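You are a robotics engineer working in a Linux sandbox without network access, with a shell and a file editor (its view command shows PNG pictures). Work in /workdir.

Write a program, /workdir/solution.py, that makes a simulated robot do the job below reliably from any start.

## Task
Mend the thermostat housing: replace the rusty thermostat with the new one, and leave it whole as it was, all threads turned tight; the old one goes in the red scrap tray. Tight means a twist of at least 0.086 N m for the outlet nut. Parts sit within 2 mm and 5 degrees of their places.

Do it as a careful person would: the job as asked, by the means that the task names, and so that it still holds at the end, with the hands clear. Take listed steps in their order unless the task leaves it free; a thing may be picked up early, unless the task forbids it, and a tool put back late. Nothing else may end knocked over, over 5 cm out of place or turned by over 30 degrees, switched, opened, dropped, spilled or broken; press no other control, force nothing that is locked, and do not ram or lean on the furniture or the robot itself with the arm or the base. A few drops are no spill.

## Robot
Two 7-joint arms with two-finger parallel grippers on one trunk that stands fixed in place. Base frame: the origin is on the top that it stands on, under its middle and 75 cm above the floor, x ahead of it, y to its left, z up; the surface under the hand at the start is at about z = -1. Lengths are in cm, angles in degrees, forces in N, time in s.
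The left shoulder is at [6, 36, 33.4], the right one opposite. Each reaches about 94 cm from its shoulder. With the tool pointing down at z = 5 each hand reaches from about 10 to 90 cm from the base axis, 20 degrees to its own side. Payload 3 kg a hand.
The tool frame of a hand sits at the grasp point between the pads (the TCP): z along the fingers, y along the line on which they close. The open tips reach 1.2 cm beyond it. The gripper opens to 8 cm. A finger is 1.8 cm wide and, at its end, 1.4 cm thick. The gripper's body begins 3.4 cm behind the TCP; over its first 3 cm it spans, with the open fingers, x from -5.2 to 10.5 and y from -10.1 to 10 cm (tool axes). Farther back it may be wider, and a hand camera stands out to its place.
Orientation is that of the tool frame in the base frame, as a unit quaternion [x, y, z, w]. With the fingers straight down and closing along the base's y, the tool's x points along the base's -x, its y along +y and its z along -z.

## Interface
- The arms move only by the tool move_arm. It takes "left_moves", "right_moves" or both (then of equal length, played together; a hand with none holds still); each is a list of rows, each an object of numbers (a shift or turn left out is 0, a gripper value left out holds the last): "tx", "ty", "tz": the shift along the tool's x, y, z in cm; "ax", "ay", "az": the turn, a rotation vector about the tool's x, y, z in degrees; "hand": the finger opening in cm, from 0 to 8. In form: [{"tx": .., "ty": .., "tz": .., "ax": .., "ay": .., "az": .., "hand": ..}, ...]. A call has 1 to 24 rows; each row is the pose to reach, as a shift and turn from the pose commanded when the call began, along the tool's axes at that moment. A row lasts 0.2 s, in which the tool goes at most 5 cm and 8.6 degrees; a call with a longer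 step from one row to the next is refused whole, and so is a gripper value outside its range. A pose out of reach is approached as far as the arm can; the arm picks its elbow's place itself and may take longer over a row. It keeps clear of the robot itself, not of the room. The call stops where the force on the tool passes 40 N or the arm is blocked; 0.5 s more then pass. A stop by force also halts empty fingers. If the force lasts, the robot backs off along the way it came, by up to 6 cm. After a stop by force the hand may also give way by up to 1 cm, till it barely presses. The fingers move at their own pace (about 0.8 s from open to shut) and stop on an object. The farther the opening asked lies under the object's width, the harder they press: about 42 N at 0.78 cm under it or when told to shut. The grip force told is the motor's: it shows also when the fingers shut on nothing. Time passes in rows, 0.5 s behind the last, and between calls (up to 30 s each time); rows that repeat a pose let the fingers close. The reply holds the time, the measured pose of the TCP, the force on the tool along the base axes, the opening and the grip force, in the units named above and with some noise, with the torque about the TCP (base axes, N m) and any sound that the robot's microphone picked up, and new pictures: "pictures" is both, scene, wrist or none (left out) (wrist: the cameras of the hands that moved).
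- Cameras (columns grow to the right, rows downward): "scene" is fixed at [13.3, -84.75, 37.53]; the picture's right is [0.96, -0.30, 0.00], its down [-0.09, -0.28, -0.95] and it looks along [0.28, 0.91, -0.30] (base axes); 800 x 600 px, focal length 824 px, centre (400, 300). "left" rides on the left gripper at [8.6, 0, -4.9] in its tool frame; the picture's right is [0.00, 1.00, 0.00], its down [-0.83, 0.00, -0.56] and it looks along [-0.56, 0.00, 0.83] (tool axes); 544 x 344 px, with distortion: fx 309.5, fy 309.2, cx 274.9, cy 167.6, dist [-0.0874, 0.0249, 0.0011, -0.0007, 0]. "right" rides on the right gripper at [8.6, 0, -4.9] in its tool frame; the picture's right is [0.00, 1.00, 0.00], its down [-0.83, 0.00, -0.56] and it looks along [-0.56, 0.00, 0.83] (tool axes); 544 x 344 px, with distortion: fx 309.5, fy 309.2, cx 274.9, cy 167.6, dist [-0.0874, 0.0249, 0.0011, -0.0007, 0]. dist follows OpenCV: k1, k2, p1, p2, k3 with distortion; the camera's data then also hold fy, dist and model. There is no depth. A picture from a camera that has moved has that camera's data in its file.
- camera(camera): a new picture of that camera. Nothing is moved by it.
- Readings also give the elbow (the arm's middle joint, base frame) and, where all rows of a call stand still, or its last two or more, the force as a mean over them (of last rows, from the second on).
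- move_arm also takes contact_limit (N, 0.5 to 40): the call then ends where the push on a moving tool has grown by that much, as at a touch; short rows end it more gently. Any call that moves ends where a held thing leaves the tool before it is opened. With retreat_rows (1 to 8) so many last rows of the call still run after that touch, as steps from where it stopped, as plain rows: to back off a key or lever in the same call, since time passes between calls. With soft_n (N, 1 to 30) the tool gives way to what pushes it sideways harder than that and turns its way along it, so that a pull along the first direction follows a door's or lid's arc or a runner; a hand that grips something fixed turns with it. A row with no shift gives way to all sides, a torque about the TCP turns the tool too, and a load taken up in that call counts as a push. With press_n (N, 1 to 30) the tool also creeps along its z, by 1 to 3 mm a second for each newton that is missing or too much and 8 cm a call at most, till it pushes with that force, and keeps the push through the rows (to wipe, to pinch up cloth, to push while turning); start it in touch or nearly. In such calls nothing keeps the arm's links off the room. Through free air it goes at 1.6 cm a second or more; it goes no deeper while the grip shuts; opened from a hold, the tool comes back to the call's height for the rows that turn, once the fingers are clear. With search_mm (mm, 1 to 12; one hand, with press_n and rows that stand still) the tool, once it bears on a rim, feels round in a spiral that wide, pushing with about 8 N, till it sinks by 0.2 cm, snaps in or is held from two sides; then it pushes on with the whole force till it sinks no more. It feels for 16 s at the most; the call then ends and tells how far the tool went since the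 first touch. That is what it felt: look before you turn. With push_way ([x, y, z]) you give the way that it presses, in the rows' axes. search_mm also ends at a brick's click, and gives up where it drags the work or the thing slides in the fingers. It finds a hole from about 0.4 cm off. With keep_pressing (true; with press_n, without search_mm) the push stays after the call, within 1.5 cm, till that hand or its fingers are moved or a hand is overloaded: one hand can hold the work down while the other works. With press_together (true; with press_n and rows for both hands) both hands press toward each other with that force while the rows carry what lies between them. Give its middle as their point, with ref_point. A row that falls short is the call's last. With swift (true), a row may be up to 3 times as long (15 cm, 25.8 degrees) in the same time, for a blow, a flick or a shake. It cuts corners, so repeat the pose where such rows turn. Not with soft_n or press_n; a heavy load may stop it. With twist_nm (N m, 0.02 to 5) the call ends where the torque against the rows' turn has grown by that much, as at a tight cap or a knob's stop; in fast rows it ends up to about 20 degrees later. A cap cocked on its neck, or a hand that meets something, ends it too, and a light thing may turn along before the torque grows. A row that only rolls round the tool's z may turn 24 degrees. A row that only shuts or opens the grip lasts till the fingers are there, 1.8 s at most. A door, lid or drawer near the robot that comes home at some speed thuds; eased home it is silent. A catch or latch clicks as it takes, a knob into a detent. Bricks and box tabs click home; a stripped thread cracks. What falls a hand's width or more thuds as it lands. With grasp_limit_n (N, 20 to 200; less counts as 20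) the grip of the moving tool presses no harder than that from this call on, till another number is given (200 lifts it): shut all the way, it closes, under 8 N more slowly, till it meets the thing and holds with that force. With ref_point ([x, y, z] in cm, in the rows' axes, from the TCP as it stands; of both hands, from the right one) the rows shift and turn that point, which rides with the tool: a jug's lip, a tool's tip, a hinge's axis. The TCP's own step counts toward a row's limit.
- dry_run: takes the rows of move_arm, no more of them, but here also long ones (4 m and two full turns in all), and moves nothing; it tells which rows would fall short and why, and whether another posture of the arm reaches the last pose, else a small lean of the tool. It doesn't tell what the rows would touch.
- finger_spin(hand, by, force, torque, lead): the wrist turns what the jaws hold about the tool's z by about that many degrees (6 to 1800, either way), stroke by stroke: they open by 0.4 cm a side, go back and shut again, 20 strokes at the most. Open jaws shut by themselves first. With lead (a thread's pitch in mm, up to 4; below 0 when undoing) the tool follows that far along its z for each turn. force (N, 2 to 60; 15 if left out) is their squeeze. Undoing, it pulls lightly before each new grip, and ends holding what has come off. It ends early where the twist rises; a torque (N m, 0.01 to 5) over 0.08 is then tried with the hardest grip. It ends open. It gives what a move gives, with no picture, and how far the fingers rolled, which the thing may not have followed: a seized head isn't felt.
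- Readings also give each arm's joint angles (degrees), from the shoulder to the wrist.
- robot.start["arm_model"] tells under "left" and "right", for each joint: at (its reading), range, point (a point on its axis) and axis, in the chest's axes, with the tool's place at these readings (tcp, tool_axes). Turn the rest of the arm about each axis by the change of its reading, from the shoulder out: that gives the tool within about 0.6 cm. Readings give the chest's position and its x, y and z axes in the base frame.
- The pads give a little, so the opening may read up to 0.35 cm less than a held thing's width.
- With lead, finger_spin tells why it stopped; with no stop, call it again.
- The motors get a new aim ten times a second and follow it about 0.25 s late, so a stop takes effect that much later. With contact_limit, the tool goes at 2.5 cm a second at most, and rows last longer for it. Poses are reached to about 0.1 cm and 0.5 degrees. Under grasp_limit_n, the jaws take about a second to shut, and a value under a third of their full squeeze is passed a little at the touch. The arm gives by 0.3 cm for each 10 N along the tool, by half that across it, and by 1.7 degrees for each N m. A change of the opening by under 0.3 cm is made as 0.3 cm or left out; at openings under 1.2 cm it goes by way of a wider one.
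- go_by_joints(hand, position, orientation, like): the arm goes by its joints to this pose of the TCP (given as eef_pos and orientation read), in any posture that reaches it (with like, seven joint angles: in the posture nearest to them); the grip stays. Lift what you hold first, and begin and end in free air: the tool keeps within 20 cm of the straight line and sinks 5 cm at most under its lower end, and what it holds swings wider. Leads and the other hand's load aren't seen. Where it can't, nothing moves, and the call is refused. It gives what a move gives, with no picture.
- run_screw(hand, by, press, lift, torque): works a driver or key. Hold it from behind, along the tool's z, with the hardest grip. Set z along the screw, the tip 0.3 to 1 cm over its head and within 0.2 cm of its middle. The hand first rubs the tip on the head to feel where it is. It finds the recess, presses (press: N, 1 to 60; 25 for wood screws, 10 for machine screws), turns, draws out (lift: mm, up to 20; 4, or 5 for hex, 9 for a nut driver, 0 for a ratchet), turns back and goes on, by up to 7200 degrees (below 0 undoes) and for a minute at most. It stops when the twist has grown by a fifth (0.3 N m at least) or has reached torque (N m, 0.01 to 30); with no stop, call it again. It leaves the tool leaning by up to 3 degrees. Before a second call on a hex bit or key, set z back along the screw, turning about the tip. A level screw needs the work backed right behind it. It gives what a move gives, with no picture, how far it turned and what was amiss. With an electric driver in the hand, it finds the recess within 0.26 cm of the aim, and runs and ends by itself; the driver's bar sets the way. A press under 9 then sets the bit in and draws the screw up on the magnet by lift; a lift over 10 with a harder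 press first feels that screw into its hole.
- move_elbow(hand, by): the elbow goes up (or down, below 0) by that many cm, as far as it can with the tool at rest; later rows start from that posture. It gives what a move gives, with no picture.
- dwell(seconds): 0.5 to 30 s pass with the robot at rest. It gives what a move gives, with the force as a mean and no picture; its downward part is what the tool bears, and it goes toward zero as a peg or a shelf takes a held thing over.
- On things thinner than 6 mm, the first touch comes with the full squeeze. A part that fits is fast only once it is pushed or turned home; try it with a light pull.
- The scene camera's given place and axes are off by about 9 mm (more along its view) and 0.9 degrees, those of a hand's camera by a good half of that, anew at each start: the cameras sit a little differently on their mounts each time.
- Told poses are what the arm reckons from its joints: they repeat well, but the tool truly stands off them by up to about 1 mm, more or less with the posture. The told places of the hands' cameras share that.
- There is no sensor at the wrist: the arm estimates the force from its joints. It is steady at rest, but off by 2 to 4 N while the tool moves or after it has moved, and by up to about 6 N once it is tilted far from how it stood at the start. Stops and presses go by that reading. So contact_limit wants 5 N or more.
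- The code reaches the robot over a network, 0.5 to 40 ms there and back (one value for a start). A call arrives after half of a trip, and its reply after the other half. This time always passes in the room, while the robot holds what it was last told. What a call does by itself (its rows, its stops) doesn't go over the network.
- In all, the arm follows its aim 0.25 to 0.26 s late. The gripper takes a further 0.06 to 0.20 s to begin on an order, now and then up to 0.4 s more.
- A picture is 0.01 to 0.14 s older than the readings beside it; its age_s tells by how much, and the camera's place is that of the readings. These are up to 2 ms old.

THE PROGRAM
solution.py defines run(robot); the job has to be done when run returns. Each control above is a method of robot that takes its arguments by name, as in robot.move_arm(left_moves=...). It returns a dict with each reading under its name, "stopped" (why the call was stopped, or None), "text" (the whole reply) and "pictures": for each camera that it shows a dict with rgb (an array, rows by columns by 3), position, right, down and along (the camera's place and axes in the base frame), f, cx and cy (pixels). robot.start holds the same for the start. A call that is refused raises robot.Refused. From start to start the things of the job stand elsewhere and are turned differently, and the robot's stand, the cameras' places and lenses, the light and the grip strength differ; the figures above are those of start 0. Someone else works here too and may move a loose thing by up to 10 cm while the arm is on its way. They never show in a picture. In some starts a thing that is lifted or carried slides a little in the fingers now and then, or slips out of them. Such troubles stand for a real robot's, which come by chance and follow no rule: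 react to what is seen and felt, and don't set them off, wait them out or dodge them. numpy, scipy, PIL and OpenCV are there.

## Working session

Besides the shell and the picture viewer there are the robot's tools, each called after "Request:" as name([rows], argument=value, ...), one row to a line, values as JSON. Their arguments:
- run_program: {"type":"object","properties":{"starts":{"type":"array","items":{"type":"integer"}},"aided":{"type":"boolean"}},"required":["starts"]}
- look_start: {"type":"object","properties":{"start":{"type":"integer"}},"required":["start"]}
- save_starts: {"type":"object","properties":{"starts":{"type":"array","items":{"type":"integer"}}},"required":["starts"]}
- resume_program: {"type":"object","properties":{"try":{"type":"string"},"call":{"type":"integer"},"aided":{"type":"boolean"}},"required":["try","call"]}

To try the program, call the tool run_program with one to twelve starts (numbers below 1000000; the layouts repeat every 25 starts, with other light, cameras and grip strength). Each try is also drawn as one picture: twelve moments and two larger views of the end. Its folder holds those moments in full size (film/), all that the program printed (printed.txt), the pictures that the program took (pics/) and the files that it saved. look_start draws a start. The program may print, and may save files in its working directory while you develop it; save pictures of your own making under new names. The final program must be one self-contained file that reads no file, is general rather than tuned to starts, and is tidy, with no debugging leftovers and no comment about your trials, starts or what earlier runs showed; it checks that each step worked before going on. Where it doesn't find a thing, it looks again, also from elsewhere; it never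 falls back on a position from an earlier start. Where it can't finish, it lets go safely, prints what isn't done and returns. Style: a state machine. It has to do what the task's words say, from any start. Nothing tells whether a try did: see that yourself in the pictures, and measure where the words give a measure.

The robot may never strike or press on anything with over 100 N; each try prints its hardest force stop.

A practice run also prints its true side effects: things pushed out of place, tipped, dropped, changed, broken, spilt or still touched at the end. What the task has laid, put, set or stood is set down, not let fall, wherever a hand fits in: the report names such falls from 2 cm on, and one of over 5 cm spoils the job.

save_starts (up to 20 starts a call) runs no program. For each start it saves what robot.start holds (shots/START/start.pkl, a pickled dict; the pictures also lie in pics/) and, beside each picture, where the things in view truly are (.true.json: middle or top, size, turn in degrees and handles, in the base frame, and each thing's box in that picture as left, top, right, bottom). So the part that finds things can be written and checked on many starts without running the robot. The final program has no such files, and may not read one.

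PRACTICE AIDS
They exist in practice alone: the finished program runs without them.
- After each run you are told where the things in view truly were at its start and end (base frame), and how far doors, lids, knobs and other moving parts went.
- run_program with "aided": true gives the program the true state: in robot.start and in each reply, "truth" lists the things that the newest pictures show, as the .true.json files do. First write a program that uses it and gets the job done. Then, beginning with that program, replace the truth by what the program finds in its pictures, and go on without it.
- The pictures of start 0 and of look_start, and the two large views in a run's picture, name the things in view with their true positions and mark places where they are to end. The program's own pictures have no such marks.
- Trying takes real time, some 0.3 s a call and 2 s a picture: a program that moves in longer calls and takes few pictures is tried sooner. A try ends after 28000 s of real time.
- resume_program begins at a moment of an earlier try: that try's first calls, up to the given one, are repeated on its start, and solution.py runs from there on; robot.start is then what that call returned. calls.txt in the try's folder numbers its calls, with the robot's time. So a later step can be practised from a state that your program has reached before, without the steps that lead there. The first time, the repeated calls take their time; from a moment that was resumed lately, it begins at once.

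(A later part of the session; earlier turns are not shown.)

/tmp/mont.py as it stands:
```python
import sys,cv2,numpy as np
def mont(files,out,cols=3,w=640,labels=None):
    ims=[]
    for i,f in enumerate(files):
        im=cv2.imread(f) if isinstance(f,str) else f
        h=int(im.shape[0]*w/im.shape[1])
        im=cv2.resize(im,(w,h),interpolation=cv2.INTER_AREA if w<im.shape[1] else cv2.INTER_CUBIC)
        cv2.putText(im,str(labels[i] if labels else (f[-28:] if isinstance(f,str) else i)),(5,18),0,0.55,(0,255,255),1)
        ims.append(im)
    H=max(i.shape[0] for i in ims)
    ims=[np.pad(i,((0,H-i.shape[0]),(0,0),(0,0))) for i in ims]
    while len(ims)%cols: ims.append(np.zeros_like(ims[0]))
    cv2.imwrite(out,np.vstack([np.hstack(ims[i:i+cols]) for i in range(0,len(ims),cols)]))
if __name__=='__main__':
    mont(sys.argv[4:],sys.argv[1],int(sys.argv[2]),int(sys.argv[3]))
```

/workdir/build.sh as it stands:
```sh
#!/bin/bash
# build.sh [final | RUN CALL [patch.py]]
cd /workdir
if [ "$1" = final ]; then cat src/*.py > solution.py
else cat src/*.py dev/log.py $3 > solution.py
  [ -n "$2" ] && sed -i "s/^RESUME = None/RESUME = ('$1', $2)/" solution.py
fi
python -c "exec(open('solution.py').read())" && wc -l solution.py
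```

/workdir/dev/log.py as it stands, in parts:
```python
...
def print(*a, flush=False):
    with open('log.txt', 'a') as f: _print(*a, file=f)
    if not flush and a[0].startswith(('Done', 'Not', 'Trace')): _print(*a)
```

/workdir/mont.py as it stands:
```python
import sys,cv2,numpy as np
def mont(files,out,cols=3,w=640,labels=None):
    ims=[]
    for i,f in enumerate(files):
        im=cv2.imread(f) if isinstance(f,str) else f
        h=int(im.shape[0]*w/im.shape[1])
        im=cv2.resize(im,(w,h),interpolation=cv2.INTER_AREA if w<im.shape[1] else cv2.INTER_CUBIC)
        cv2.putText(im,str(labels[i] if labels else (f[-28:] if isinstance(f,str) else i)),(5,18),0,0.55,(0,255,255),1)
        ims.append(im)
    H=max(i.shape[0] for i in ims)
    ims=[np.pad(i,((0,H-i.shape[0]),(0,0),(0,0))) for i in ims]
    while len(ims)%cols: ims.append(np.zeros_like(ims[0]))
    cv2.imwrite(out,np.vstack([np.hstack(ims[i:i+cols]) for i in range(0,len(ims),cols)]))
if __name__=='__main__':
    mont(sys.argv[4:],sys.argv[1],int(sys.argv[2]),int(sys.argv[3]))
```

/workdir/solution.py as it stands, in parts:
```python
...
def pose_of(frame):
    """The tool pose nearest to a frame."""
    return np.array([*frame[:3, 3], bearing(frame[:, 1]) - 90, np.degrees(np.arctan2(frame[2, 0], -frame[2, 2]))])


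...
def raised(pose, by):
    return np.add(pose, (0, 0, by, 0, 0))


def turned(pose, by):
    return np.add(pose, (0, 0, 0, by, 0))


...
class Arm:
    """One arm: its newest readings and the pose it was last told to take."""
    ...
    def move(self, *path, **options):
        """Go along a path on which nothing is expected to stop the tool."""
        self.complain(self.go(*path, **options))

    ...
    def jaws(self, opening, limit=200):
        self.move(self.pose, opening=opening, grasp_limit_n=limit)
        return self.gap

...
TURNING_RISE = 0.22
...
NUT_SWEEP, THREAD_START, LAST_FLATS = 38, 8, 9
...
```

```bash
cd /workdir && P=runs/063_start4001/pics; python mont.py view/m.png 3 544 $P/189_left.png $P/191_left.png $P/207_left.png $P/213_left.png $P/219_left.png $P/229_left.png $P/231_left.png $P/242_left.png $P/248_left.png; sed -n 176,204p runs/063_start4001/calls.txt
```

```text
176 438.3 s move_arm
177 438.3 s camera
178 446.8 s move_arm
179 454.7 s move_arm
180 463.7 s move_arm
181 467.2 s move_arm
182 467.2 s camera
183 475.7 s move_arm
184 484.0 s move_arm
185 491.8 s move_arm
186 493.0 s move_arm
187 494.3 s move_arm
188 494.4 s dry_run
189 495.1 s move_arm
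190 496.4 s move_arm
191 496.4 s camera
192 498.8 s move_arm
193 498.8 s camera
194 499.7 s move_arm
195 501.2 s move_arm
196 501.9 s move_arm
197 502.6 s move_arm
198 510.8 s move_arm
199 518.5 s move_arm
200 526.9 s move_arm
201 527.9 s move_arm
202 527.9 s camera
203 529.3 s move_arm
204 530.4 s move_arm
```

View /workdir/view/m.png

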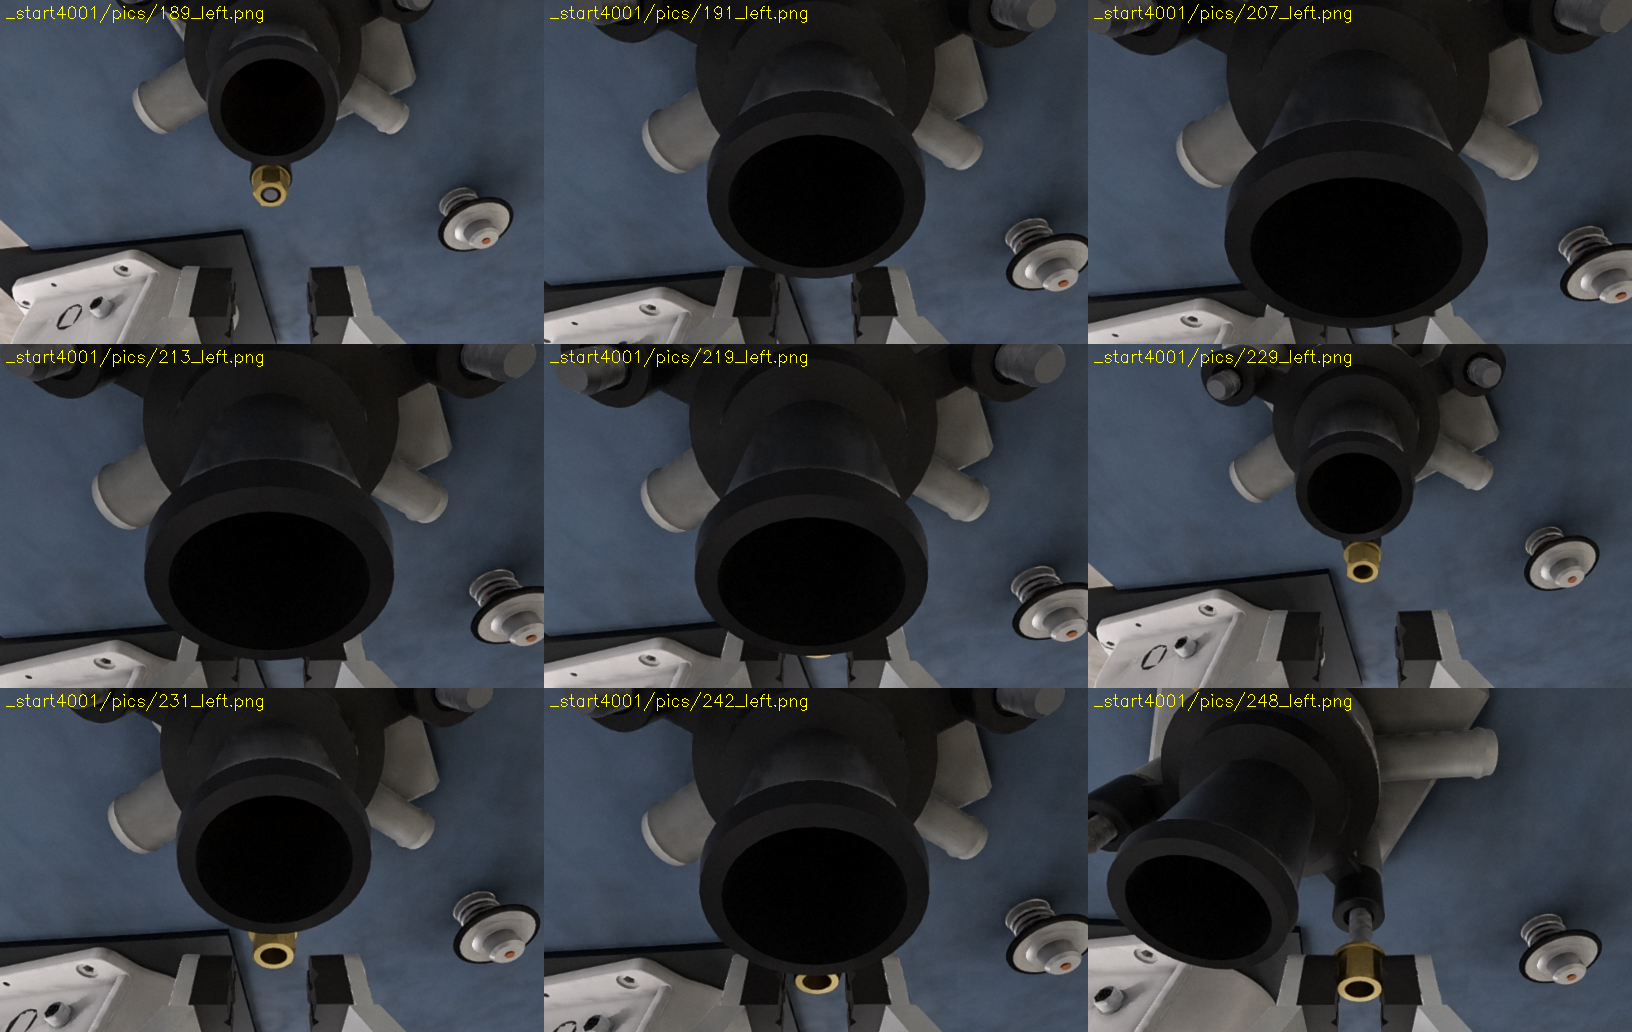

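```bash
cd /workdir && sed -n 200,216p runs/063_start4001/calls.txt; cat dev/log.py | head -80; cat > /tmp/peek.py <<'EOF'
def run(robot):
    r = robot.camera(camera='left')
    print(r['text'][:600])
    for t in r.get('truth', []): print(t)
    r = robot.camera(camera='scene')
    for t in r.get('truth', []): print(t)
EOF
cp /tmp/peek.py solution.py
```

```text
200 526.9 s move_arm
201 527.9 s move_arm
202 527.9 s camera
203 529.3 s move_arm
204 530.4 s move_arm
205 532.1 s move_arm
206 533.2 s move_arm
207 534.5 s move_arm
208 534.5 s camera
209 537.0 s move_arm
210 537.7 s move_arm
211 537.8 s camera
212 538.7 s move_arm
213 538.7 s camera
214 539.6 s dry_run
215 540.5 s move_arm
216 543.4 s move_arm


# ================================================================ development layer
import pickle, time, os, traceback, functools
cv2.setNumThreads(1)
np.set_printoptions(precision=2, suppress=True, linewidth=220)
RESUME = None
def PATCH(job): pass
class Proxy:
    def __init__(s, robot): s.r, s.start, s.Refused, s.n, s.clock, s.truth = robot, robot.start, robot.Refused, 0, 0, []
    def __getattr__(s, name):
        def call(**kw):
            s.n += 1
            rep = getattr(s.r, name)(**kw)
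            s.clock = rep.get('clock', s.clock)
            if rep.get('truth'): s.truth = rep['truth']
            if name in ('move_arm', 'go_by_joints'):
                ex = ' | '.join(l for l in rep['text'].split('\n') if not l.startswith(('clock', 'left', 'right', 'chest')))
                if rep['stopped'] or 'sound' in ex.lower() or 'hear' in ex.lower(): say('!!', name, ex[:300])
            if name == 'dry_run' and 'fall short' in rep['text']: say('dry:', rep['text'][:160].replace('\n', ' '))
            return rep
        return call
NUT_IN_JAWS = np.array([[-1, 0, 0, 0], [0, 1, 0, 0], [0, 0, -1, 1.5], [0, 0, 0, 1.0]])
P = None; DEPTH = 0; LOOKS = []
def say(*a): print(f'{P.n:4d} {P.clock:6.0f}', ' ' * DEPTH, *[round(float(x), 2) if isinstance(x, float) else x for x in a], flush=True)
NAMES = {'housing': 'thermostat housing', 'outlet': 'water outlet', 'nut': 'outlet nut', 'scrap tray': 'red scrap tray'}
def truth_of(thing, frame=None):
    frame = thing.frame if frame is None else frame
    T = [np.array([*t.get('centre', t.get('top')), t['yaw'], t.get('tilt', 0)]) for t in P.truth if t['name'] == NAMES.get(thing.name, thing.name)]
    if not T: return ''
    t = min(T, key=lambda t: np.linalg.norm(t[:3] - frame[:3, 3]))
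    mid = {'housing': (-.63, -.43, 4.2), 'outlet': (1.25, 0, 3), 'nut': (0, 0, .55), 'scrap tray': (0, 0, 1.5), 'leaflet': (9.65, 0, 13.25)}.get(thing.name, (0, 0, 2.08))
    return f'err {carried(frame, np.array(mid)) - t[:3]} {wrap(bearing(frame[:, 0]) - t[3] - 90, thing.period):.1f} tilt {t[4]:.0f}'
def trace(cls, name, after=None, before=None):
    f = getattr(cls, name) if cls else globals()[name]
    @functools.wraps(f)
    def g(*a, **k):
        global DEPTH
        if before: say(name, *before(*a, **k))
        DEPTH += 1
        try: r = f(*a, **k)
        except Trouble as e:
            if not getattr(e, 'told', 0): e.told = 1; say('TROUBLE in', name, e, *LAST.pop('cost', []))
            raise
        finally: DEPTH -= 1
        if after:
            out = after(r, *a, **k)
            if out is not None: say(name, *out)
        return r
    if cls: setattr(cls, name, g)
    else: globals()[name] = g
LAST = {}
def _al(r, pics, thing, *a, **k): LAST['share'], LAST['frame'] = r, thing.frame
trace(None, 'align', _al)
trace(None, 'spot', lambda r, p, t, *a, **k: (t.name, r, t.place, t.yaw, t.lean, truth_of(t)))
trace(None, 'tumble', lambda r, p, t, o, place, table: (t.name, r, 'at', place, t.place, 'lean', t.lean, 'way', bearing(t.frame[:, 2]), truth_of(t)))
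trace(None, 'likely_places', lambda r, p, t, *a: (t.name, len(p), *r[:4], 'true', *[(x.get('centre', x.get('top')), x.get('tilt', 0)) for x in P.truth if x['name'] == NAMES.get(t.name, t.name)]))
trace(None, 'seat_camera', lambda r, p: (p[0].arm.side, p[0].arm.mount[:3]))
def _look(r, b, *a):
    LOOKS.append(dict(n=P.n, side=r.arm.side, frame=r.arm.frame, gap=r.arm.gap, mount=r.arm.mount, colour=r.arm.table_colour, truth=P.truth, joints=[x.joints for x in b.arms],
                      things=[(t.name, t.frame, [(q.name, f) for q, f in t.parts.items()]) for t in b.around(None)], held=bool(b.held)))
trace(Bench, 'look', _look)
trace(Bench, 'sees', lambda r, b, t, *p: (t.name, r, LAST['share'], t.place, t.yaw, truth_of(t)))
_rt = Bench.rate
def _rate(b, arm, *a, **k):
    LAST['in'] = LAST.get('in', 0) + 1
    r = _rt(b, arm, *a, **k)
    LAST['in'] -= 1
    if not LAST['in']: LAST.setdefault('cost', []).append(f'{arm.side[0]}{r[0].min():.0f}')
    return r
Bench.rate = _rate
trace(Bench, 'approach', lambda r, b, tasks, *a, **k: (b.arm.side, b.arm.pose, 'cost', *LAST.pop('cost'), 'q', b.arm.joints.round()))
trace(Bench, 'take_up', before=lambda b, arm: (arm.side,))
trace(Bench, 'calibrate', lambda r, b, t: (LAST['share'], b.arm.mount[:3], np.degrees(b.arm.mount[3:]), t.place, truth_of(t)))
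trace(Arm, 'settle', lambda r, a, pose, tol: (a.position - pose[:3], wrap(pose_of(a.frame) - pose)[3:], 'F', a.force))
trace(Fitter, 'grasp', lambda r, b, part: (part.name, b.arm.gap, b.arm.reply[b.arm.side + '_grasp_force'], b.hold[:3, 3], 'F', b.arm.force))
def _hold(r, b, pic):
    f = np.linalg.inv(b.arm.frame) @ LAST['frame']
    return (b.held.name, LAST['share'], 'gap', b.arm.gap, 'fit', f[:3, 3], Rotation.from_matrix(f[:3, :3] @ LAST['hold'][:3, :3].T).as_rotvec(degrees=True).round(1), 'hold', LAST['hold'][:3, 3], 'SLID' if b.hold is not LAST['hold'] else '', truth_of(b.held))
_ch = Fitter.check_hold
```

Request:
resume_program(try="063_start4001", call=205, aided=true)

```text
start 4001: the program ran to its end; ended at 532 s after 2 calls; force stops 0; side effects: th nut2 is still touched; picture: runs/064_start4001/film.png
truly, at the start (base frame, cm): thermostat housing middle [20.0, -12.0, 3.6], turned -72.0 degrees; new thermostat middle [33.2, -25.9, 1.5], turned 172.0 degrees; water outlet middle [21.6, -11.0, 7.6], turned -72.0 degrees; outlet nut middle [25.2, -9.8, 7.1], turned -72.0 degrees; outlet nut middle [16.7, -8.1, 7.1], turned -72.0 degrees; outlet nut middle [19.5, -16.3, 7.1], turned -72.0 degrees; scrap top [15.0, 21.2, -0.2], turned -80.0 degrees; leaflet middle [50.0, -8.7, 12.7], turned -75.0 degrees
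truly, at the end (base frame, cm): thermostat housing middle [16.9, -14.7, 3.6], turned -24.0 degrees; new thermostat middle [33.2, -25.9, 1.5], turned 172.0 degrees; water outlet middle [17.2, -12.7, 7.6], turned -25.0 degrees; outlet nut middle [32.0, -1.0, 0.0], turned -150.0 degrees; outlet nut middle [29.0, 7.0, 0.0], turned -90.0 degrees; outlet nut middle [19.6, -17.9, 7.9], turned -61.0 degrees; scrap top [15.0, 21.2, -0.2], turned -80.0 degrees; leaflet middle [50.0, -8.7, 12.7], turned -75.0 degrees; red scrap tray middle [15.0, 21.2, 0.9], turned -80.0 degrees
taken
{'name': 'thermostat housing', 'centre': [16.9, -14.7, 3.6], 'size': [13.9, 13.7, 8.3], 'yaw': -24.0, 'tilt': 0, 'foot_top_z': [-0.6, 7.7]}
{'name': 'new thermostat', 'centre': [33.2, -25.9, 1.5], 'size': [5.4, 5.4, 4.1], 'yaw': 172.0, 'tilt': 0, 'foot_top_z': [-0.6, 3.6]}
{'name': 'water outlet', 'centre': [17.2, -12.7, 7.6], 'size': [10.6, 9.4, 6.0], 'yaw': -25.0, 'tilt': 0, 'foot_top_z': [4.6, 10.6]}
{'name': 'outlet nut', 'centre': [32.0, -1.0, 0.0], 'size': [1.7, 1.7, 1.1], 'yaw': -150.0, 'tilt': 0, 'foot_top_z': [-0.6, 0.5]}
{'name': 'outlet nut', 'centre': [29.0, 7.0, 0.0], 'size': [1.7, 1.7, 1.1], 'yaw': -90.0, 'tilt': 0, 'foot_top_z': [-0.6, 0.5]}
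{'name': 'outlet nut', 'centre': [19.6, -17.9, 7.9], 'size': [1.7, 1.7, 1.1], 'yaw': -61.0, 'tilt': 0, 'foot_top_z': [7.4, 8.5]}
{'name': 'scrap', 'top': [15.0, 21.2, -0.2], 'size': [14.4, 10.4], 'yaw': -80.0}
{'name': 'leaflet', 'centre': [50.0, -8.7, 12.7], 'size': [42.0, 19.3, 26.5], 'yaw': -75.0, 'tilt': 0, 'foot_top_z': [-0.6, 25.9]}
{'name': 'red scrap tray', 'centre': [15.0, 21.2, 0.9], 'size': [15.0, 11.0, 3.0], 'yaw': -80.0, 'tilt': 0, 'foot_top_z': [-0.6, 2.4]}
{'name': 'thermostat housing', 'centre': [16.9, -14.7, 3.6], 'size': [13.9, 13.7, 8.3], 'yaw': -24.0, 'tilt': 0, 'foot_top_z': [-0.6, 7.7]}
{'name': 'new thermostat', 'centre': [33.2, -25.9, 1.5], 'size': [5.4, 5.4, 4.1], 'yaw': 172.0, 'tilt': 0, 'foot_top_z': [-0.6, 3.6]}
{'name': 'water outlet', 'centre': [17.2, -12.7, 7.6], 'size': [10.6, 9.4, 6.0], 'yaw': -25.0, 'tilt': 0, 'foot_top_z': [4.6, 10.6]}
{'name': 'outlet nut', 'centre': [32.0, -1.0, 0.0], 'size': [1.7, 1.7, 1.1], 'yaw': -150.0, 'tilt': 0, 'foot_top_z': [-0.6, 0.5]}
{'name': 'outlet nut', 'centre': [29.0, 7.0, 0.0], 'size': [1.7, 1.7, 1.1], 'yaw': -90.0, 'tilt': 0, 'foot_top_z': [-0.6, 0.5]}
{'name': 'outlet nut', 'centre': [19.6, -17.9, 7.9], 'size': [1.7, 1.7, 1.1], 'yaw': -61.0, 'tilt': 0, 'foot_top_z': [7.4, 8.5]}
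{'name': 'scrap', 'top': [15.0, 21.2, -0.2], 'size': [14.4, 10.4], 'yaw': -80.0}
{'name': 'leaflet', 'centre': [50.0, -8.7, 12.7], 'size': [42.0, 19.3, 26.5], 'yaw': -75.0, 'tilt': 0, 'foot_top_z': [-0.6, 25.9]}
{'name': 'red scrap tray', 'centre': [15.0, 21.2, 0.9], 'size': [15.0, 11.0, 3.0], 'yaw': -80.0, 'tilt': 0, 'foot_top_z': [-0.6, 2.4]}
```

```bash
cd /workdir && cat src/*.py > solution.py && cat >> solution.py <<'EOF'

def run(robot):
    np.set_printoptions(precision=2, suppress=True)
    arm = Arm(robot, 'left')
    def show(label):
        r = robot.camera(camera='left')
        print(label, arm.position, round(pose_of(arm.frame)[3], 1), 'gap', arm.gap, 'F', arm.force, 'T', arm.twist, 'grip', arm.reply['left_grasp_force'],
              [(t['name'][:12], t['centre'], t['yaw'], t['tilt']) for t in r['truth'] if t['name'] == 'thermostat housing' or (t['name'] == 'outlet nut' and t['centre'][2] > 3)])
    show('start')
    middle = raised(arm.pose, -TURNING_RISE)
    arm.move(turned(middle, -30)); show('-30')
    arm.jaws(0); show('shut')
    arm.move(turned(middle, THREAD_START)); show('turned')
EOF
```

```text
(no output)
```

Request:
resume_program(try="063_start4001", call=202, aided=true)

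```text
start 4001: the program ran to its end; ended at 532 s after 7 calls; force stops 0; side effects: th nut2 is still touched; picture: runs/065_start4001/film.png
truly, at the start (base frame, cm): thermostat housing middle [20.0, -12.0, 3.6], turned -72.0 degrees; new thermostat middle [33.2, -25.9, 1.5], turned 172.0 degrees; water outlet middle [21.6, -11.0, 7.6], turned -72.0 degrees; outlet nut middle [25.2, -9.8, 7.1], turned -72.0 degrees; outlet nut middle [16.7, -8.1, 7.1], turned -72.0 degrees; outlet nut middle [19.5, -16.3, 7.1], turned -72.0 degrees; scrap top [15.0, 21.2, -0.2], turned -80.0 degrees; leaflet middle [50.0, -8.7, 12.7], turned -75.0 degrees
truly, at the end (base frame, cm): thermostat housing middle [16.9, -14.6, 3.6], turned -25.0 degrees; new thermostat middle [33.2, -25.9, 1.5], turned 172.0 degrees; water outlet middle [17.2, -12.7, 7.6], turned -25.0 degrees; outlet nut middle [32.0, -1.0, 0.0], turned -150.0 degrees; outlet nut middle [29.0, 7.0, 0.0], turned -90.0 degrees; outlet nut middle [19.7, -17.9, 7.9], turned -61.0 degrees; scrap top [15.0, 21.2, -0.2], turned -80.0 degrees; leaflet middle [50.0, -8.7, 12.7], turned -75.0 degrees; red scrap tray middle [15.0, 21.2, 0.9], turned -80.0 degrees
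start [ 19.7  -17.98   9.1 ] -96.3 gap 1.85 F [ 1.1 -0.7 -1.7] T 0.13 grip 0.1 [('thermostat h', [19.8, -13.6, 3.6], -66.0, 0), ('outlet nut', [19.7, -17.9, 7.9], -108.0, 0)]
-30 [ 19.68 -17.95   8.89] -126.0 gap 1.85 F [-0.4 -1.5 -0.6] T 0.14 grip 0.0 [('thermostat h', [19.8, -13.6, 3.6], -66.0, 0), ('outlet nut', [19.7, -17.9, 7.9], -108.0, 0)]
shut [ 19.7  -17.94   8.87] -126.1 gap 1.26 F [ 0.7 -1.7 -0.8] T 0.01 grip 37.3 [('thermostat h', [19.8, -13.6, 3.6], -65.0, 0), ('outlet nut', [19.7, -17.9, 7.9], -102.0, 0)]
turned [ 19.65 -17.95   8.87] -88.2 gap 1.26 F [-0.8  0.8  1.6] T -0.15 grip 37.0 [('thermostat h', [16.9, -14.6, 3.6], -25.0, 0), ('outlet nut', [19.7, -17.9, 7.9], -61.0, 0)]
```

```bash
cd /workdir && ./build.sh final; for d in runs/*_start*; do s=${d##*start}; if [ $((s % 25)) -eq 23 ]; then echo "$d: $(grep -i -c 'slipped' $d/printed.txt) $(tail -1 $d/printed.txt | cut -c1-120)"; fi; done; ls runs/063_start4023/pics | grep png | tr '\n' ' '; echo;  grep camera runs/063_start4023/calls.txt | awk '{printf "%d:%s@%s ", NR, $1, $2}'
```

```text
2002 solution.py
runs/019_start23: 0 19.167603492736816
runs/028_start23: 0 Done. Twists of the nuts: 0.20 N m, 0.21 N m, 0.16 N m
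runs/039_start423: 0 Done. Twists of the nuts: 0.12 N m, 0.11 N m, 0.20 N m
runs/051_start523: 0 Done. Twists of the nuts: 0.23 N m, 0.29 N m, 0.19 N m
runs/052_start623: 0 Done. Twists of the nuts: 0.19 N m, 0.20 N m, 0.15 N m
runs/057_start923: 0 Done. Twists of the nuts: 0.11 N m, 0.24 N m, 0.26 N m
runs/060_start2023: 1 Done. Twists of the nuts: 0.32 N m, 0.12 N m, 0.11 N m
runs/062_start3023: 1 Not done: seating the new thermostat, refitting the outlet, tightening the nuts, putting the housing back
runs/063_start4023: 1 Not done: seating the new thermostat, refitting the outlet, tightening the nuts, putting the housing back
000_left.png 000_right.png 000_scene.png 003_left.png 006_left.png 008_left.png 012_right.png 014_right.png 016_right.png 028_right.png 034_right.png 039_right.png 044_right.png 046_right.png 055_right.png 057_right.png 062_right.png 064_right.png 069_right.png 071_right.png 077_right.png 083_right.png 085_right.png 105_right.png 113_right.png 120_right.png 127_right.png 142_right.png 145_right.png 147_right.png 153_right.png 156_right.png 161_right.png 165_right.png 167_right.png 186_right.png 192_right.png 199_right.png 205_right.png 211_right.png 214_right.png 216_right.png 220_right.png 223_right.png 228_right.png 232_right.png 234_right.png 255_right.png 261_right.png 267_right.png 273_right.png 279_right.png 282_right.png 284_right.png 288_right.png 291_right.png 296_right.png 304_right.png 306_right.png 312_right.png 314_right.png 319_right.png 321_right.png 326_right.png 347_left.png 352_left.png 357_left.png 362_left.png 364_left.png 371_left.png 373_left.png 377_left.png 379_left.png 384_left.png 385_left.png 399_right.png 401_right.png 408_right.png 410_right.png 415_right.png 424_right.png 429_right.png 434_right.png 439_right.png 444_right.png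 452_right.png 459_right.png 461_right.png 468_right.png 470_right.png 474_right.png 476_right.png 481_right.png 486_right.png 491_right.png 496_right.png 502_right.png 510_right.png 516_right.png 525_right.png 527_right.png 535_right.png 537_right.png 541_right.png 543_right.png 548_right.png 553_right.png 558_right.png 563_right.png 568_right.png 576_right.png 583_right.png 596_right.png 598_right.png 606_right.png 608_right.png 612_right.png 614_right.png 619_right.png 625_right.png 630_right.png 635_right.png 640_right.png 648_right.png 654_right.png 661_right.png 664_right.png 671_right.png 673_right.png 677_right.png 679_right.png 684_right.png 692_right.png 697_right.png 702_right.png 707_right.png 716_right.png 722_right.png 730_right.png 735_right.png 740_right.png 746_right.png 751_right.png 757_right.png 764_right.png 766_right.png 772_right.png 774_right.png 778_right.png 780_right.png 785_right.png 790_right.png 795_right.png 800_right.png 805_right.png 813_right.png 820_right.png 829_right.png 831_right.png 837_right.png 839_right.png 843_right.png 845_right.png 850_right.png 855_right.png 861_right.png 866_right.png 875_right.png 880_right.png 885_right.png 892_right.png 894_right.png 901_right.png 903_right.png 907_right.png 909_right.png 914_right.png 922_right.png 927_right.png 933_right.png 938_right.png 946_right.png 952_right.png 
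1:3@3.7 2:5@5.9 3:7@8.1 4:10@13.1 5:12@15.3 6:14@17.5 7:23@39.2 8:28@43.8 9:33@48.3 10:37@53.4 11:39@54.5 12:47@61.8 13:49@62.9 14:53@66.0 15:55@67.0 16:59@69.3 17:61@71.0 18:66@76.2 19:71@83.8 20:73@86.0 21:88@123.5 22:93@150.1 23:98@178.6 24:103@204.5 25:117@221.1 26:120@224.2 27:122@225.2 28:127@234.4 29:129@239.8 30:134@244.9 31:138@249.9 32:140@252.1 33:156@289.6 34:161@315.8 35:166@344.7 36:171@369.9 37:177@376.9 38:180@380.1 39:182@381.0 40:186@385.0 41:188@390.4 42:193@395.8 43:197@401.5 44:199@403.8 45:218@444.2 46:223@470.8 47:228@500.4 48:233@526.6 49:239@533.3 50:242@536.5 51:244@537.4 52:248@541.3 53:250@546.7 54:255@551.8 55:263@565.4 56:265@566.5 57:271@572.1 58:273@574.1 59:277@579.0 60:279@583.3 61:284@588.9 62:304@622.9 63:309@626.6 64:314@630.3 65:319@640.4 66:321@642.2 67:327@647.0 68:329@649.0 69:333@654.8 70:335@657.2 71:340@662.3 72:341@662.4 73:354@694.1 74:356@696.7 75:363@702.2 76:365@703.2 77:370@707.8 78:378@721.3 79:383@724.9 80:388@729.5 81:393@735.5 82:398@739.1 83:406@750.6 84:412@759.9 85:414@760.9 86:421@769.1 87:423@770.3 88:427@772.5 89:429@774.1 90:434@779.4 91:439@786.0 92:444@789.6 93:449@794.2 94:454@798.3 95:462@809.2 96:468@817.1 97:477@830.8 98:479@831.8 99:486@839.9 100:488@840.9 101:492@843.2 102:494@845.1 103:499@850.2 104:504@856.6 105:509@860.2 106:514@864.8 107:519@868.8 108:527@879.1 109:533@886.9 110:546@907.3 111:548@911.1 112:556@917.2 113:558@918.1 114:562@922.1 115:564@925.1 116:569@930.2 117:574@934.5 118:579@938.4 119:584@942.9 120:589@946.9 121:597@957.6 122:603@965.4 123:610@982.8 124:612@986.6 125:619@992.8 126:621@993.8 127:625@997.0 128:627@1000.1 129:632@1005.5 130:640@1016.1 131:645@1019.8 132:650@1024.3 133:655@1028.3 134:663@1038.5 135:669@1047.8 136:677@1059.1 137:682@1063.6 138:687@1068.0 139:693@1078.7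 140:698@1082.4 141:704@1090.5 142:710@1099.8 143:712@1103.6 144:718@1108.2 145:720@1109.2 146:724@1112.0 147:726@1115.0 148:731@1120.1 149:736@1124.4 150:741@1128.1 151:746@1132.6 152:751@1136.7 153:759@1147.0 154:765@1154.6 155:774@1170.0 156:776@1173.8 157:782@1178.4 158:784@1179.4 159:788@1182.6 160:790@1185.6 161:795@1190.7 162:800@1195.0 163:806@1203.0 164:811@1208.3 165:819@1218.2 166:824@1221.9 167:829@1228.9 168:836@1241.5 169:838@1245.3 170:845@1250.8 171:847@1251.8 172:851@1254.9 173:853@1258.1 174:858@1263.4 175:866@1273.7 176:871@1277.5 177:876@1282.1 178:881@1286.1 179:889@1296.3 180:895@1304.1 
```

```bash
cd /workdir && cat dev/sim.py; cat dev/batch.sh dev/sum.sh
```

```text
# planning-only simulator: sim.py mode drops first last [-v]
import os
exec(open('/workdir/dev/off.py').read().replace('/workdir/src', os.environ.get('SRC', '/workdir/src')))
import functools, traceback
cv2.setNumThreads(1)
BASES = pickle.load(open('/workdir/dev/bases.pkl', 'rb'))
class W: pass
def say(*a):
    W.log.append(' '.join(str(round(float(x), 1) if isinstance(x, float) else x) for x in a))
    if W.verbose: _print(W.log[-1], flush=True)
_print = print
def print(*a): say(*a)
def put(a, q):
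    T = link_frames(q, a.side)[7]; a.joints = np.array(q, float); a.frame = T; a.position = T[:3, 3]; a.axes = T[:3, :3]
RESTS = {'nut': [(0, .75), (98, .15), (180, .1)], 'outlet': [(0, .8), (114, .2)], 'housing': [(0, 1)], 't': [(0, .5), (65, .4), (143, .1)]}
if os.environ.get('LYING'): RESTS['nut'] = [(0, .0), (98, .6), (180, .4)]
def posed(part, xy, lean, way, roll):
    f = frame_at((*xy, 0), way) @ nudge([0, 0, 0, 0, np.radians(lean), 0]) @ frame_at(0, roll)
    f[2, 3] = W.b.table - carried(f, part.corners)[:, 2].min(); return f
def clear_of(part, frame, others, m=0.1):
    t = Thing('x', part.solids, frame)
    return all(o.distance(carried(frame, t.corners), 3).min() > m and t.distance(carried(o.frame, o.corners), 3).min() > m for o in others)
def land(part, frame, gentle=False):
    R = RESTS.get(part.name, RESTS['t']); rng = W.rng; lean0 = np.degrees(np.arccos(np.clip(frame[2, 2], -1, 1)))
    others = [t for t in W.b.things if t is not part]
    for k in range(400):
        lean = R[rng.choice(len(R), p=[p for _, p in R])][0]; way = rng.uniform(0, 360)
        if gentle: lean, way = (0 if lean0 < TIPPING else min([l for l, _ in R[1:]] or [0], key=lambda l: abs(l - lean0))), bearing(frame[:, 2])
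        roll = {'nut': 30, 'outlet': 60}.get(part.name, 0) if lean else bearing(frame[:, 0]) - way + rng.normal() * 5
        f = posed(part, frame[:2, 3] + rng.normal(size=2) * ((0.1 if gentle else 1.0) + 0.05 * k), lean, way, roll)
        if clear_of(part, f, others): break
    W.true[part] = f; say('LANDS', part.name, f[:3, 3], lean, 'gaps', [(o.name[:3], round(float(o.distance(carried(f, part.corners), 3).min()), 1)) for o in others if o.distance(carried(f, part.corners), 3).min() < 5])
def play(a, poses, openings=None, **k):
    poses = np.array(poses); b = W.b; stop = None
    if b.held and W.rows is not None and np.linalg.norm(poses[-1, :2] - a.pose[:2]) > 2:
        if W.rows <= len(poses): poses, stop = poses[:W.rows], 'left the tool'
        W.rows = None if stop else W.rows - len(poses)
    track, short = roll_out(a.joints, np.vstack([poses, poses[-1:], poses[-1:]])[None], a.side)
    put(a, track[0, -1])
    if openings: a.gap = openings[-1] or (b.held.grip.width if b.held and b.held not in W.true else W.width if not b.held else 0)
    if stop:
        W.drops -= 1; a.gap = 0; land(b.held, a.frame @ b.hold)
    if not stop and not a.stands_at(poses[-1], 1.5, 4.0): stop = 'fell short'
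    if stop: a.adopt(); return stop
    a.pose = poses[-1]; a.aim = a.pose[:3], tool_axes(a.pose)
Arm.play = play
Arm.reaches = lambda a, path: roll_out(a.joints, np.array(subdivide([turned(a.pose, 360 * round((path[0][3] - a.pose[3]) / 360)), *path], 6, 15))[None], a.side)[1].max() < 1.5
def take_posture(a, q): put(a, q); a.adopt()
Arm.take_posture = take_posture
Fitter.is_threaded = lambda a, h: W.b.held is not None
Arm.settle = lambda a, pose, tol: a.move(pose)
def spin_nut(arm, flats): arm.move(turned(arm.pose, 30), turned(arm.pose, -30), raised(arm.pose, flats * PITCH / 6), turn=20)
def wrench_nut(arm, a): return 0.2 if a[-1] < a[0] else None
def align(*a, **k): return 1.0
class Pic:
    def hide(s, c): pass
    def __init__(s, arm): s.arm = arm; s.centre = (arm.frame @ (8.6, 0, -4.9, 1))[:3]; s.along = arm.axes @ (-.56, 0, .83)
    def has(s, p): d = p - s.centre; return d @ s.along / np.linalg.norm(d) > 0.84
def _look(b, arm=None):
    if b.held: b.held.frame = b.arm.frame @ b.hold
    return Pic(arm or b.arm)
Bench.look = _look
def _sees(b, t, *pics):
    f = W.true.get(t, t.frame)
    if not any(p.has(f[:3, 3] + (0, 0, h)) for p in pics for h in (0, 3, 6)): return False
    if np.degrees(np.arccos(np.clip(f[:3, 2] @ t.frame[:3, 2], -1, 1))) > 12: return False
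    t.frame = f; W.true.pop(t, 0); return True
Bench.sees = _sees
def likely_places(pics, part, others, low, high):
    c = carried(W.true[part], part.corners.mean(0))
    return np.array([c if (c > low).all() and (c < high).all() and any(p.has(c) for p in pics) else (low + high) / 2])
def tumble(pics, part, others, place, table):
    if np.linalg.norm(carried(W.true[part], part.corners.mean(0)) - place) > 2: return 0
    part.frame = W.true.pop(part); return 1
Fitter.check_bare = lambda *a: None
Fitter.sits = lambda *a: True
Fitter.finds_seated = lambda *a: False
Job.is_scrapped = lambda j: True
def wrapm(cls, name, before=None, after=None):
    f = getattr(cls, name)
    @functools.wraps(f)
    def g(*a, **k):
        if before: before(*a, **k)
        r = f(*a, **k)
        if after: after(r, *a, **k)
        return r
    setattr(cls, name, g)
def _g0(b, part): W.width = part.grip.width; W.grasps += 1
def _g1(r, b, part):
    W.rows = int(W.rng.uniform(1, 20)) if W.drops > 0 and W.rng.random() < W.p else None
    say('  grasp', part.name)
wrapm(Fitter, 'grasp', _g0, _g1)
def _lose(r, b, part, why):
    if W.missed is part: land(part, part.frame, True)
def _miss(r, b, part):
    W.missed = None
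    if part not in W.true: W.true[part], W.missed = part.frame, part
wrapm(Bench, 'miss', after=_miss)
wrapm(Bench, 'lose', after=_lose)
_rt = Bench.rate
def _rate(b, arm, *a, **k):
    W.depth += 1; r = _rt(b, arm, *a, **k); W.depth -= 1
    if not W.depth: W.cost.append(f'{arm.side[0]}{r[0].min():.0f}'); W.rated.append(r)
    return r
Bench.rate = _rate
def _tv(b, way, *a):
    c = min(cs[i] for cs, ws in W.rated if ws.shape[1:] == way.shape for i in np.nonzero((ws == way).all((1, 2)))[0])
    W.worst = max(W.worst, c); W.hard += c > 30
    say('  go', b.arm.side, way[ABOVE + 1].round(), f'c={c:.0f} top={way[:, 2].max():.0f}', *W.cost); W.cost = []
wrapm(Bench, 'travel', _tv)
_ap = Bench.approach
def _ap2(b, *a, **k):
    W.rated = []
    try: return _ap(b, *a, **k)
    except OutOfReach: say('  oor', sys._getframe(1).f_code.co_name, *W.cost); W.cost = []; raise
Bench.approach = _ap2
wrapm(Bench, 'take_up', lambda b, arm: say('  take_up', arm.side))
def _st(s):
    def before(j):
        say(s.name); W.states.append(s.name); W.cks.append(pickle.dumps((j, W.true, s.name)))
        if len(W.states) > 90: raise SystemError
    return before
for _s in State:
    if hasattr(Job, _s.name.lower()) and _s.name != 'CHOOSE': wrapm(Job, _s.name.lower(), _st(_s))
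def make(seed, mode):
    rng = np.random.default_rng(seed); keys = sorted(BASES); B = BASES[keys[seed % len(keys)]]
    J = Job(FakeRobot()); b = J.bench; T = [J.housing, J.tray, J.leaflet, J.new]
    b.table, b.bare, b.wall = B['table'], B['bare'].copy(), B['wall'].copy(); b.edges = ConvexHull(TABLE_CELLS[b.bare]).equations
    for t, f in zip(T, B['frames']): t.frame = f
    for t, (s0, a0, s1, a1) in zip(T, [(.3, 1, 2.5, 30), (.4, 1, 2.5, 8), (.6, 1, .6, 1), (.3, 0, 4, 0)]):
        s, a = (s1, a1) if mode == 'wide' else (s0, a0)
        for _ in range(200):
            f = frame_at(t.place + (*rng.normal(size=2) * s, 0), t.yaw + rng.normal() * a); p = f[:2, 3]
            if mode != 'wide' or (clear_of(t, f, [o for o in T if o is not t], 2.5) and np.linalg.norm(p) > (20 if t is J.housing else 13)
                                  and np.hypot(p[0] - 6, abs(p[1]) - 36) > 16.5): t.frame = f; break
    return J, rng
def simulate(seed, mode, drops, verbose=False):
    J, W.rng = make(seed, mode); W.J, W.b = J, J.bench
    W.true, W.rows, W.width, W.drops, W.p, W.log, W.verbose = {}, None, 0, drops, .6 if os.environ.get('LYING') else .3, [], verbose
    W.depth, W.cost, W.worst, W.hard, W.states, W.grasps, W.cks, W.rated = 0, [], 0, 0, [], 0, [], []
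    t0 = time.process_time()
    try: J.work(State.CALIBRATE)
    except SystemError: say('Not done: endless')
    except Exception: say('Not done: ' + traceback.format_exc()[-600:])
    ok = W.log[-1].startswith('Done')
    tr = Counter(l for l in W.log if ': ' in l and l.split(':')[0].isupper() and not any(w in l for w in ('left the tool', 'slipped', 'askew')))
    _print(seed, f'L{sorted(BASES)[seed % len(BASES)]}', 'OK' if ok else 'FAIL', f'g{W.grasps} d{drops - W.drops} worst {W.worst:.0f} hard {W.hard} cpu {time.process_time() - t0:.0f}', *[f'[{v}x {k}]' for k, v in tr.items()], W.log[-1] if 'Error' in W.log[-1] or 'endless' in W.log[-1] else '', flush=True)
    os.makedirs('/tmp/sim', exist_ok=True); name = f'/tmp/sim/{mode}{drops}_{seed}'
    open(name + '.txt', 'w').write('\n'.join(W.log) + '\n')
    if tr or not ok: pickle.dump(W.cks, open(name + '.pkl', 'wb'))
def state(name, k):
    J, W.true, s = pickle.loads(pickle.load(open(f'/tmp/sim/{name}.pkl', 'rb'))[k]); W.J, W.b = J, J.bench
    W.rows, W.width, W.drops, W.p, W.log, W.verbose, W.rng = None, 0, 0, 0, [], True, np.random.default_rng(0)
    W.depth, W.cost, W.worst, W.hard, W.states, W.grasps, W.cks, W.rated = 0, [], 0, 0, [], 0, [], []
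    return J, s
if __name__ == '__main__' and len(sys.argv) > 3:
    a = [x for x in sys.argv[3:] if x != '-v']
    for seed in ([int(x) for x in a[0].split(',')] if len(a) == 1 else range(*map(int, a))): simulate(seed, sys.argv[1], int(sys.argv[2]), '-v' in sys.argv)
#!/bin/bash
# batch.sh mode drops first last
cd /workdir; export OMP_NUM_THREADS=1 OPENBLAS_NUM_THREADS=1
export SRC=/tmp/src_snap_$$; cp -r src $SRC
python dev/sim.py $1 $2 $3 $4 2 > /tmp/b_$$_0 2>&1 &
python dev/sim.py $1 $2 $(($3+1)) $4 2 > /tmp/b_$$_1 2>&1; wait
sort -n /tmp/b_$$_[01] > /tmp/res_$1$2.txt; rm -r $SRC
grep "FAIL\|\[" /tmp/res_$1$2.txt | cut -c1-200 | sed 's/no hand gets there/oor/g'
awk '{n++; ok+=$3=="OK"; g+=substr($4,2); d+=substr($5,2); w+=$7; h+=$9; c+=$11} END{print "'$1$2'", ok"/"n, "grasps", g/n, "drops", d/n, "worst", w/n, "hard", h/n, "cpu", c/n}' /tmp/res_$1$2.txt
#!/bin/bash
for d in /workdir/runs/$1_*; do echo "== ${d##*/} $(grep "wrench_nut -\|tighten_nut ==" $d/log.txt | awk '{if($3=="tighten_nut")printf "| "; else if($5=="None")printf "."; else printf " %s", $5}') $(tail -1 $d/log.txt)"
grep "^[A-Z_]*:\|DROP\|make_way ==\|stand_up ==\| spot " $d/log.txt | awk '!($3=="spot" && $1<16)' | grep -v "made drop" | sed "s,=======.*,,; s,  *, ,g" | cut -c1-120 | uniq -c | sed 's/^ *1 //'; done
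```

```bash
cd /workdir && P=runs/063_start4023/pics; python mont.py view/m.png 3 544 $P/399_right.png $P/401_right.png $P/408_right.png $P/410_right.png $P/415_right.png $P/424_right.png $P/439_right.png $P/444_right.png $P/452_right.png; sed -n 352,372p runs/063_start4023/calls.txt; cat runs/060_start2023/printed.txt runs/062_start3023/printed.txt | cut -c1-150; for n in 399 401 408 410 415; do python -c "
import json;d=json.load(open('$P/${n}_right.json'));print({k:d[k] for k in ('position','along','right')})"; done
```

```text
352 689.5 s move_arm
353 694.1 s move_arm
354 694.1 s camera
355 696.7 s move_arm
356 696.7 s camera
357 697.5 s move_arm
358 698.2 s move_arm
359 698.9 s move_arm
360 700.4 s move_arm
361 701.1 s move_arm
362 702.2 s move_arm
363 702.2 s camera
364 703.2 s move_arm
365 703.2 s camera
366 704.0 s dry_run
367 705.6 s move_arm
368 707.1 s move_arm
369 707.8 s move_arm
370 707.8 s camera
371 709.3 s move_arm
372 710.6 s move_arm
FIT_OUTLET: the right arm stopped: stopped in row 5 (right hand): the held thing left the tool; the commanded pose is now the measured one
RECOVER: the outlet has slipped out of the fingers
Done. Twists of the nuts: 0.32 N m, 0.12 N m, 0.11 N m
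FIT_NEW: the right arm stopped: stopped in row 4 (right hand): the held thing left the tool; the commanded pose is now the measured one
RECOVER: the new thermostat has slipped out of the fingers
SEARCH: the new thermostat is nowhere to be seen
SEARCH: the new thermostat is nowhere to be seen
SEARCH: the new thermostat is nowhere to be seen
SEARCH: the new thermostat is nowhere to be seen
SEARCH: the new thermostat is nowhere to be seen
SEARCH: the new thermostat is nowhere to be seen
SEARCH: the new thermostat is nowhere to be seen
SEARCH: the new thermostat is nowhere to be seen
SEARCH: the new thermostat is nowhere to be seen
Not done: seating the new thermostat, refitting the outlet, tightening the nuts, putting the housing back
{'position': [-2.85, 22.68, 19.79], 'along': [-0.0627, 0.1156, -0.9914], 'right': [0.8603, 0.5097, 0.0051]}
{'position': [-2.95, 22.47, 14.91], 'along': [-0.065, 0.1152, -0.9912], 'right': [0.8554, 0.518, 0.004]}
{'position': [-3.11, 22.32, 13.66], 'along': [-0.0672, 0.1139, -0.9912], 'right': [0.8463, 0.5328, 0.0038]}
{'position': [-3.12, 22.27, 14.63], 'along': [-0.067, 0.1141, -0.9912], 'right': [0.8457, 0.5336, 0.0043]}
{'position': [5.62, 20.69, 23.3], 'along': [-0.0658, 0.1146, -0.9912], 'right': [0.8507, 0.5257, 0.0043]}
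```

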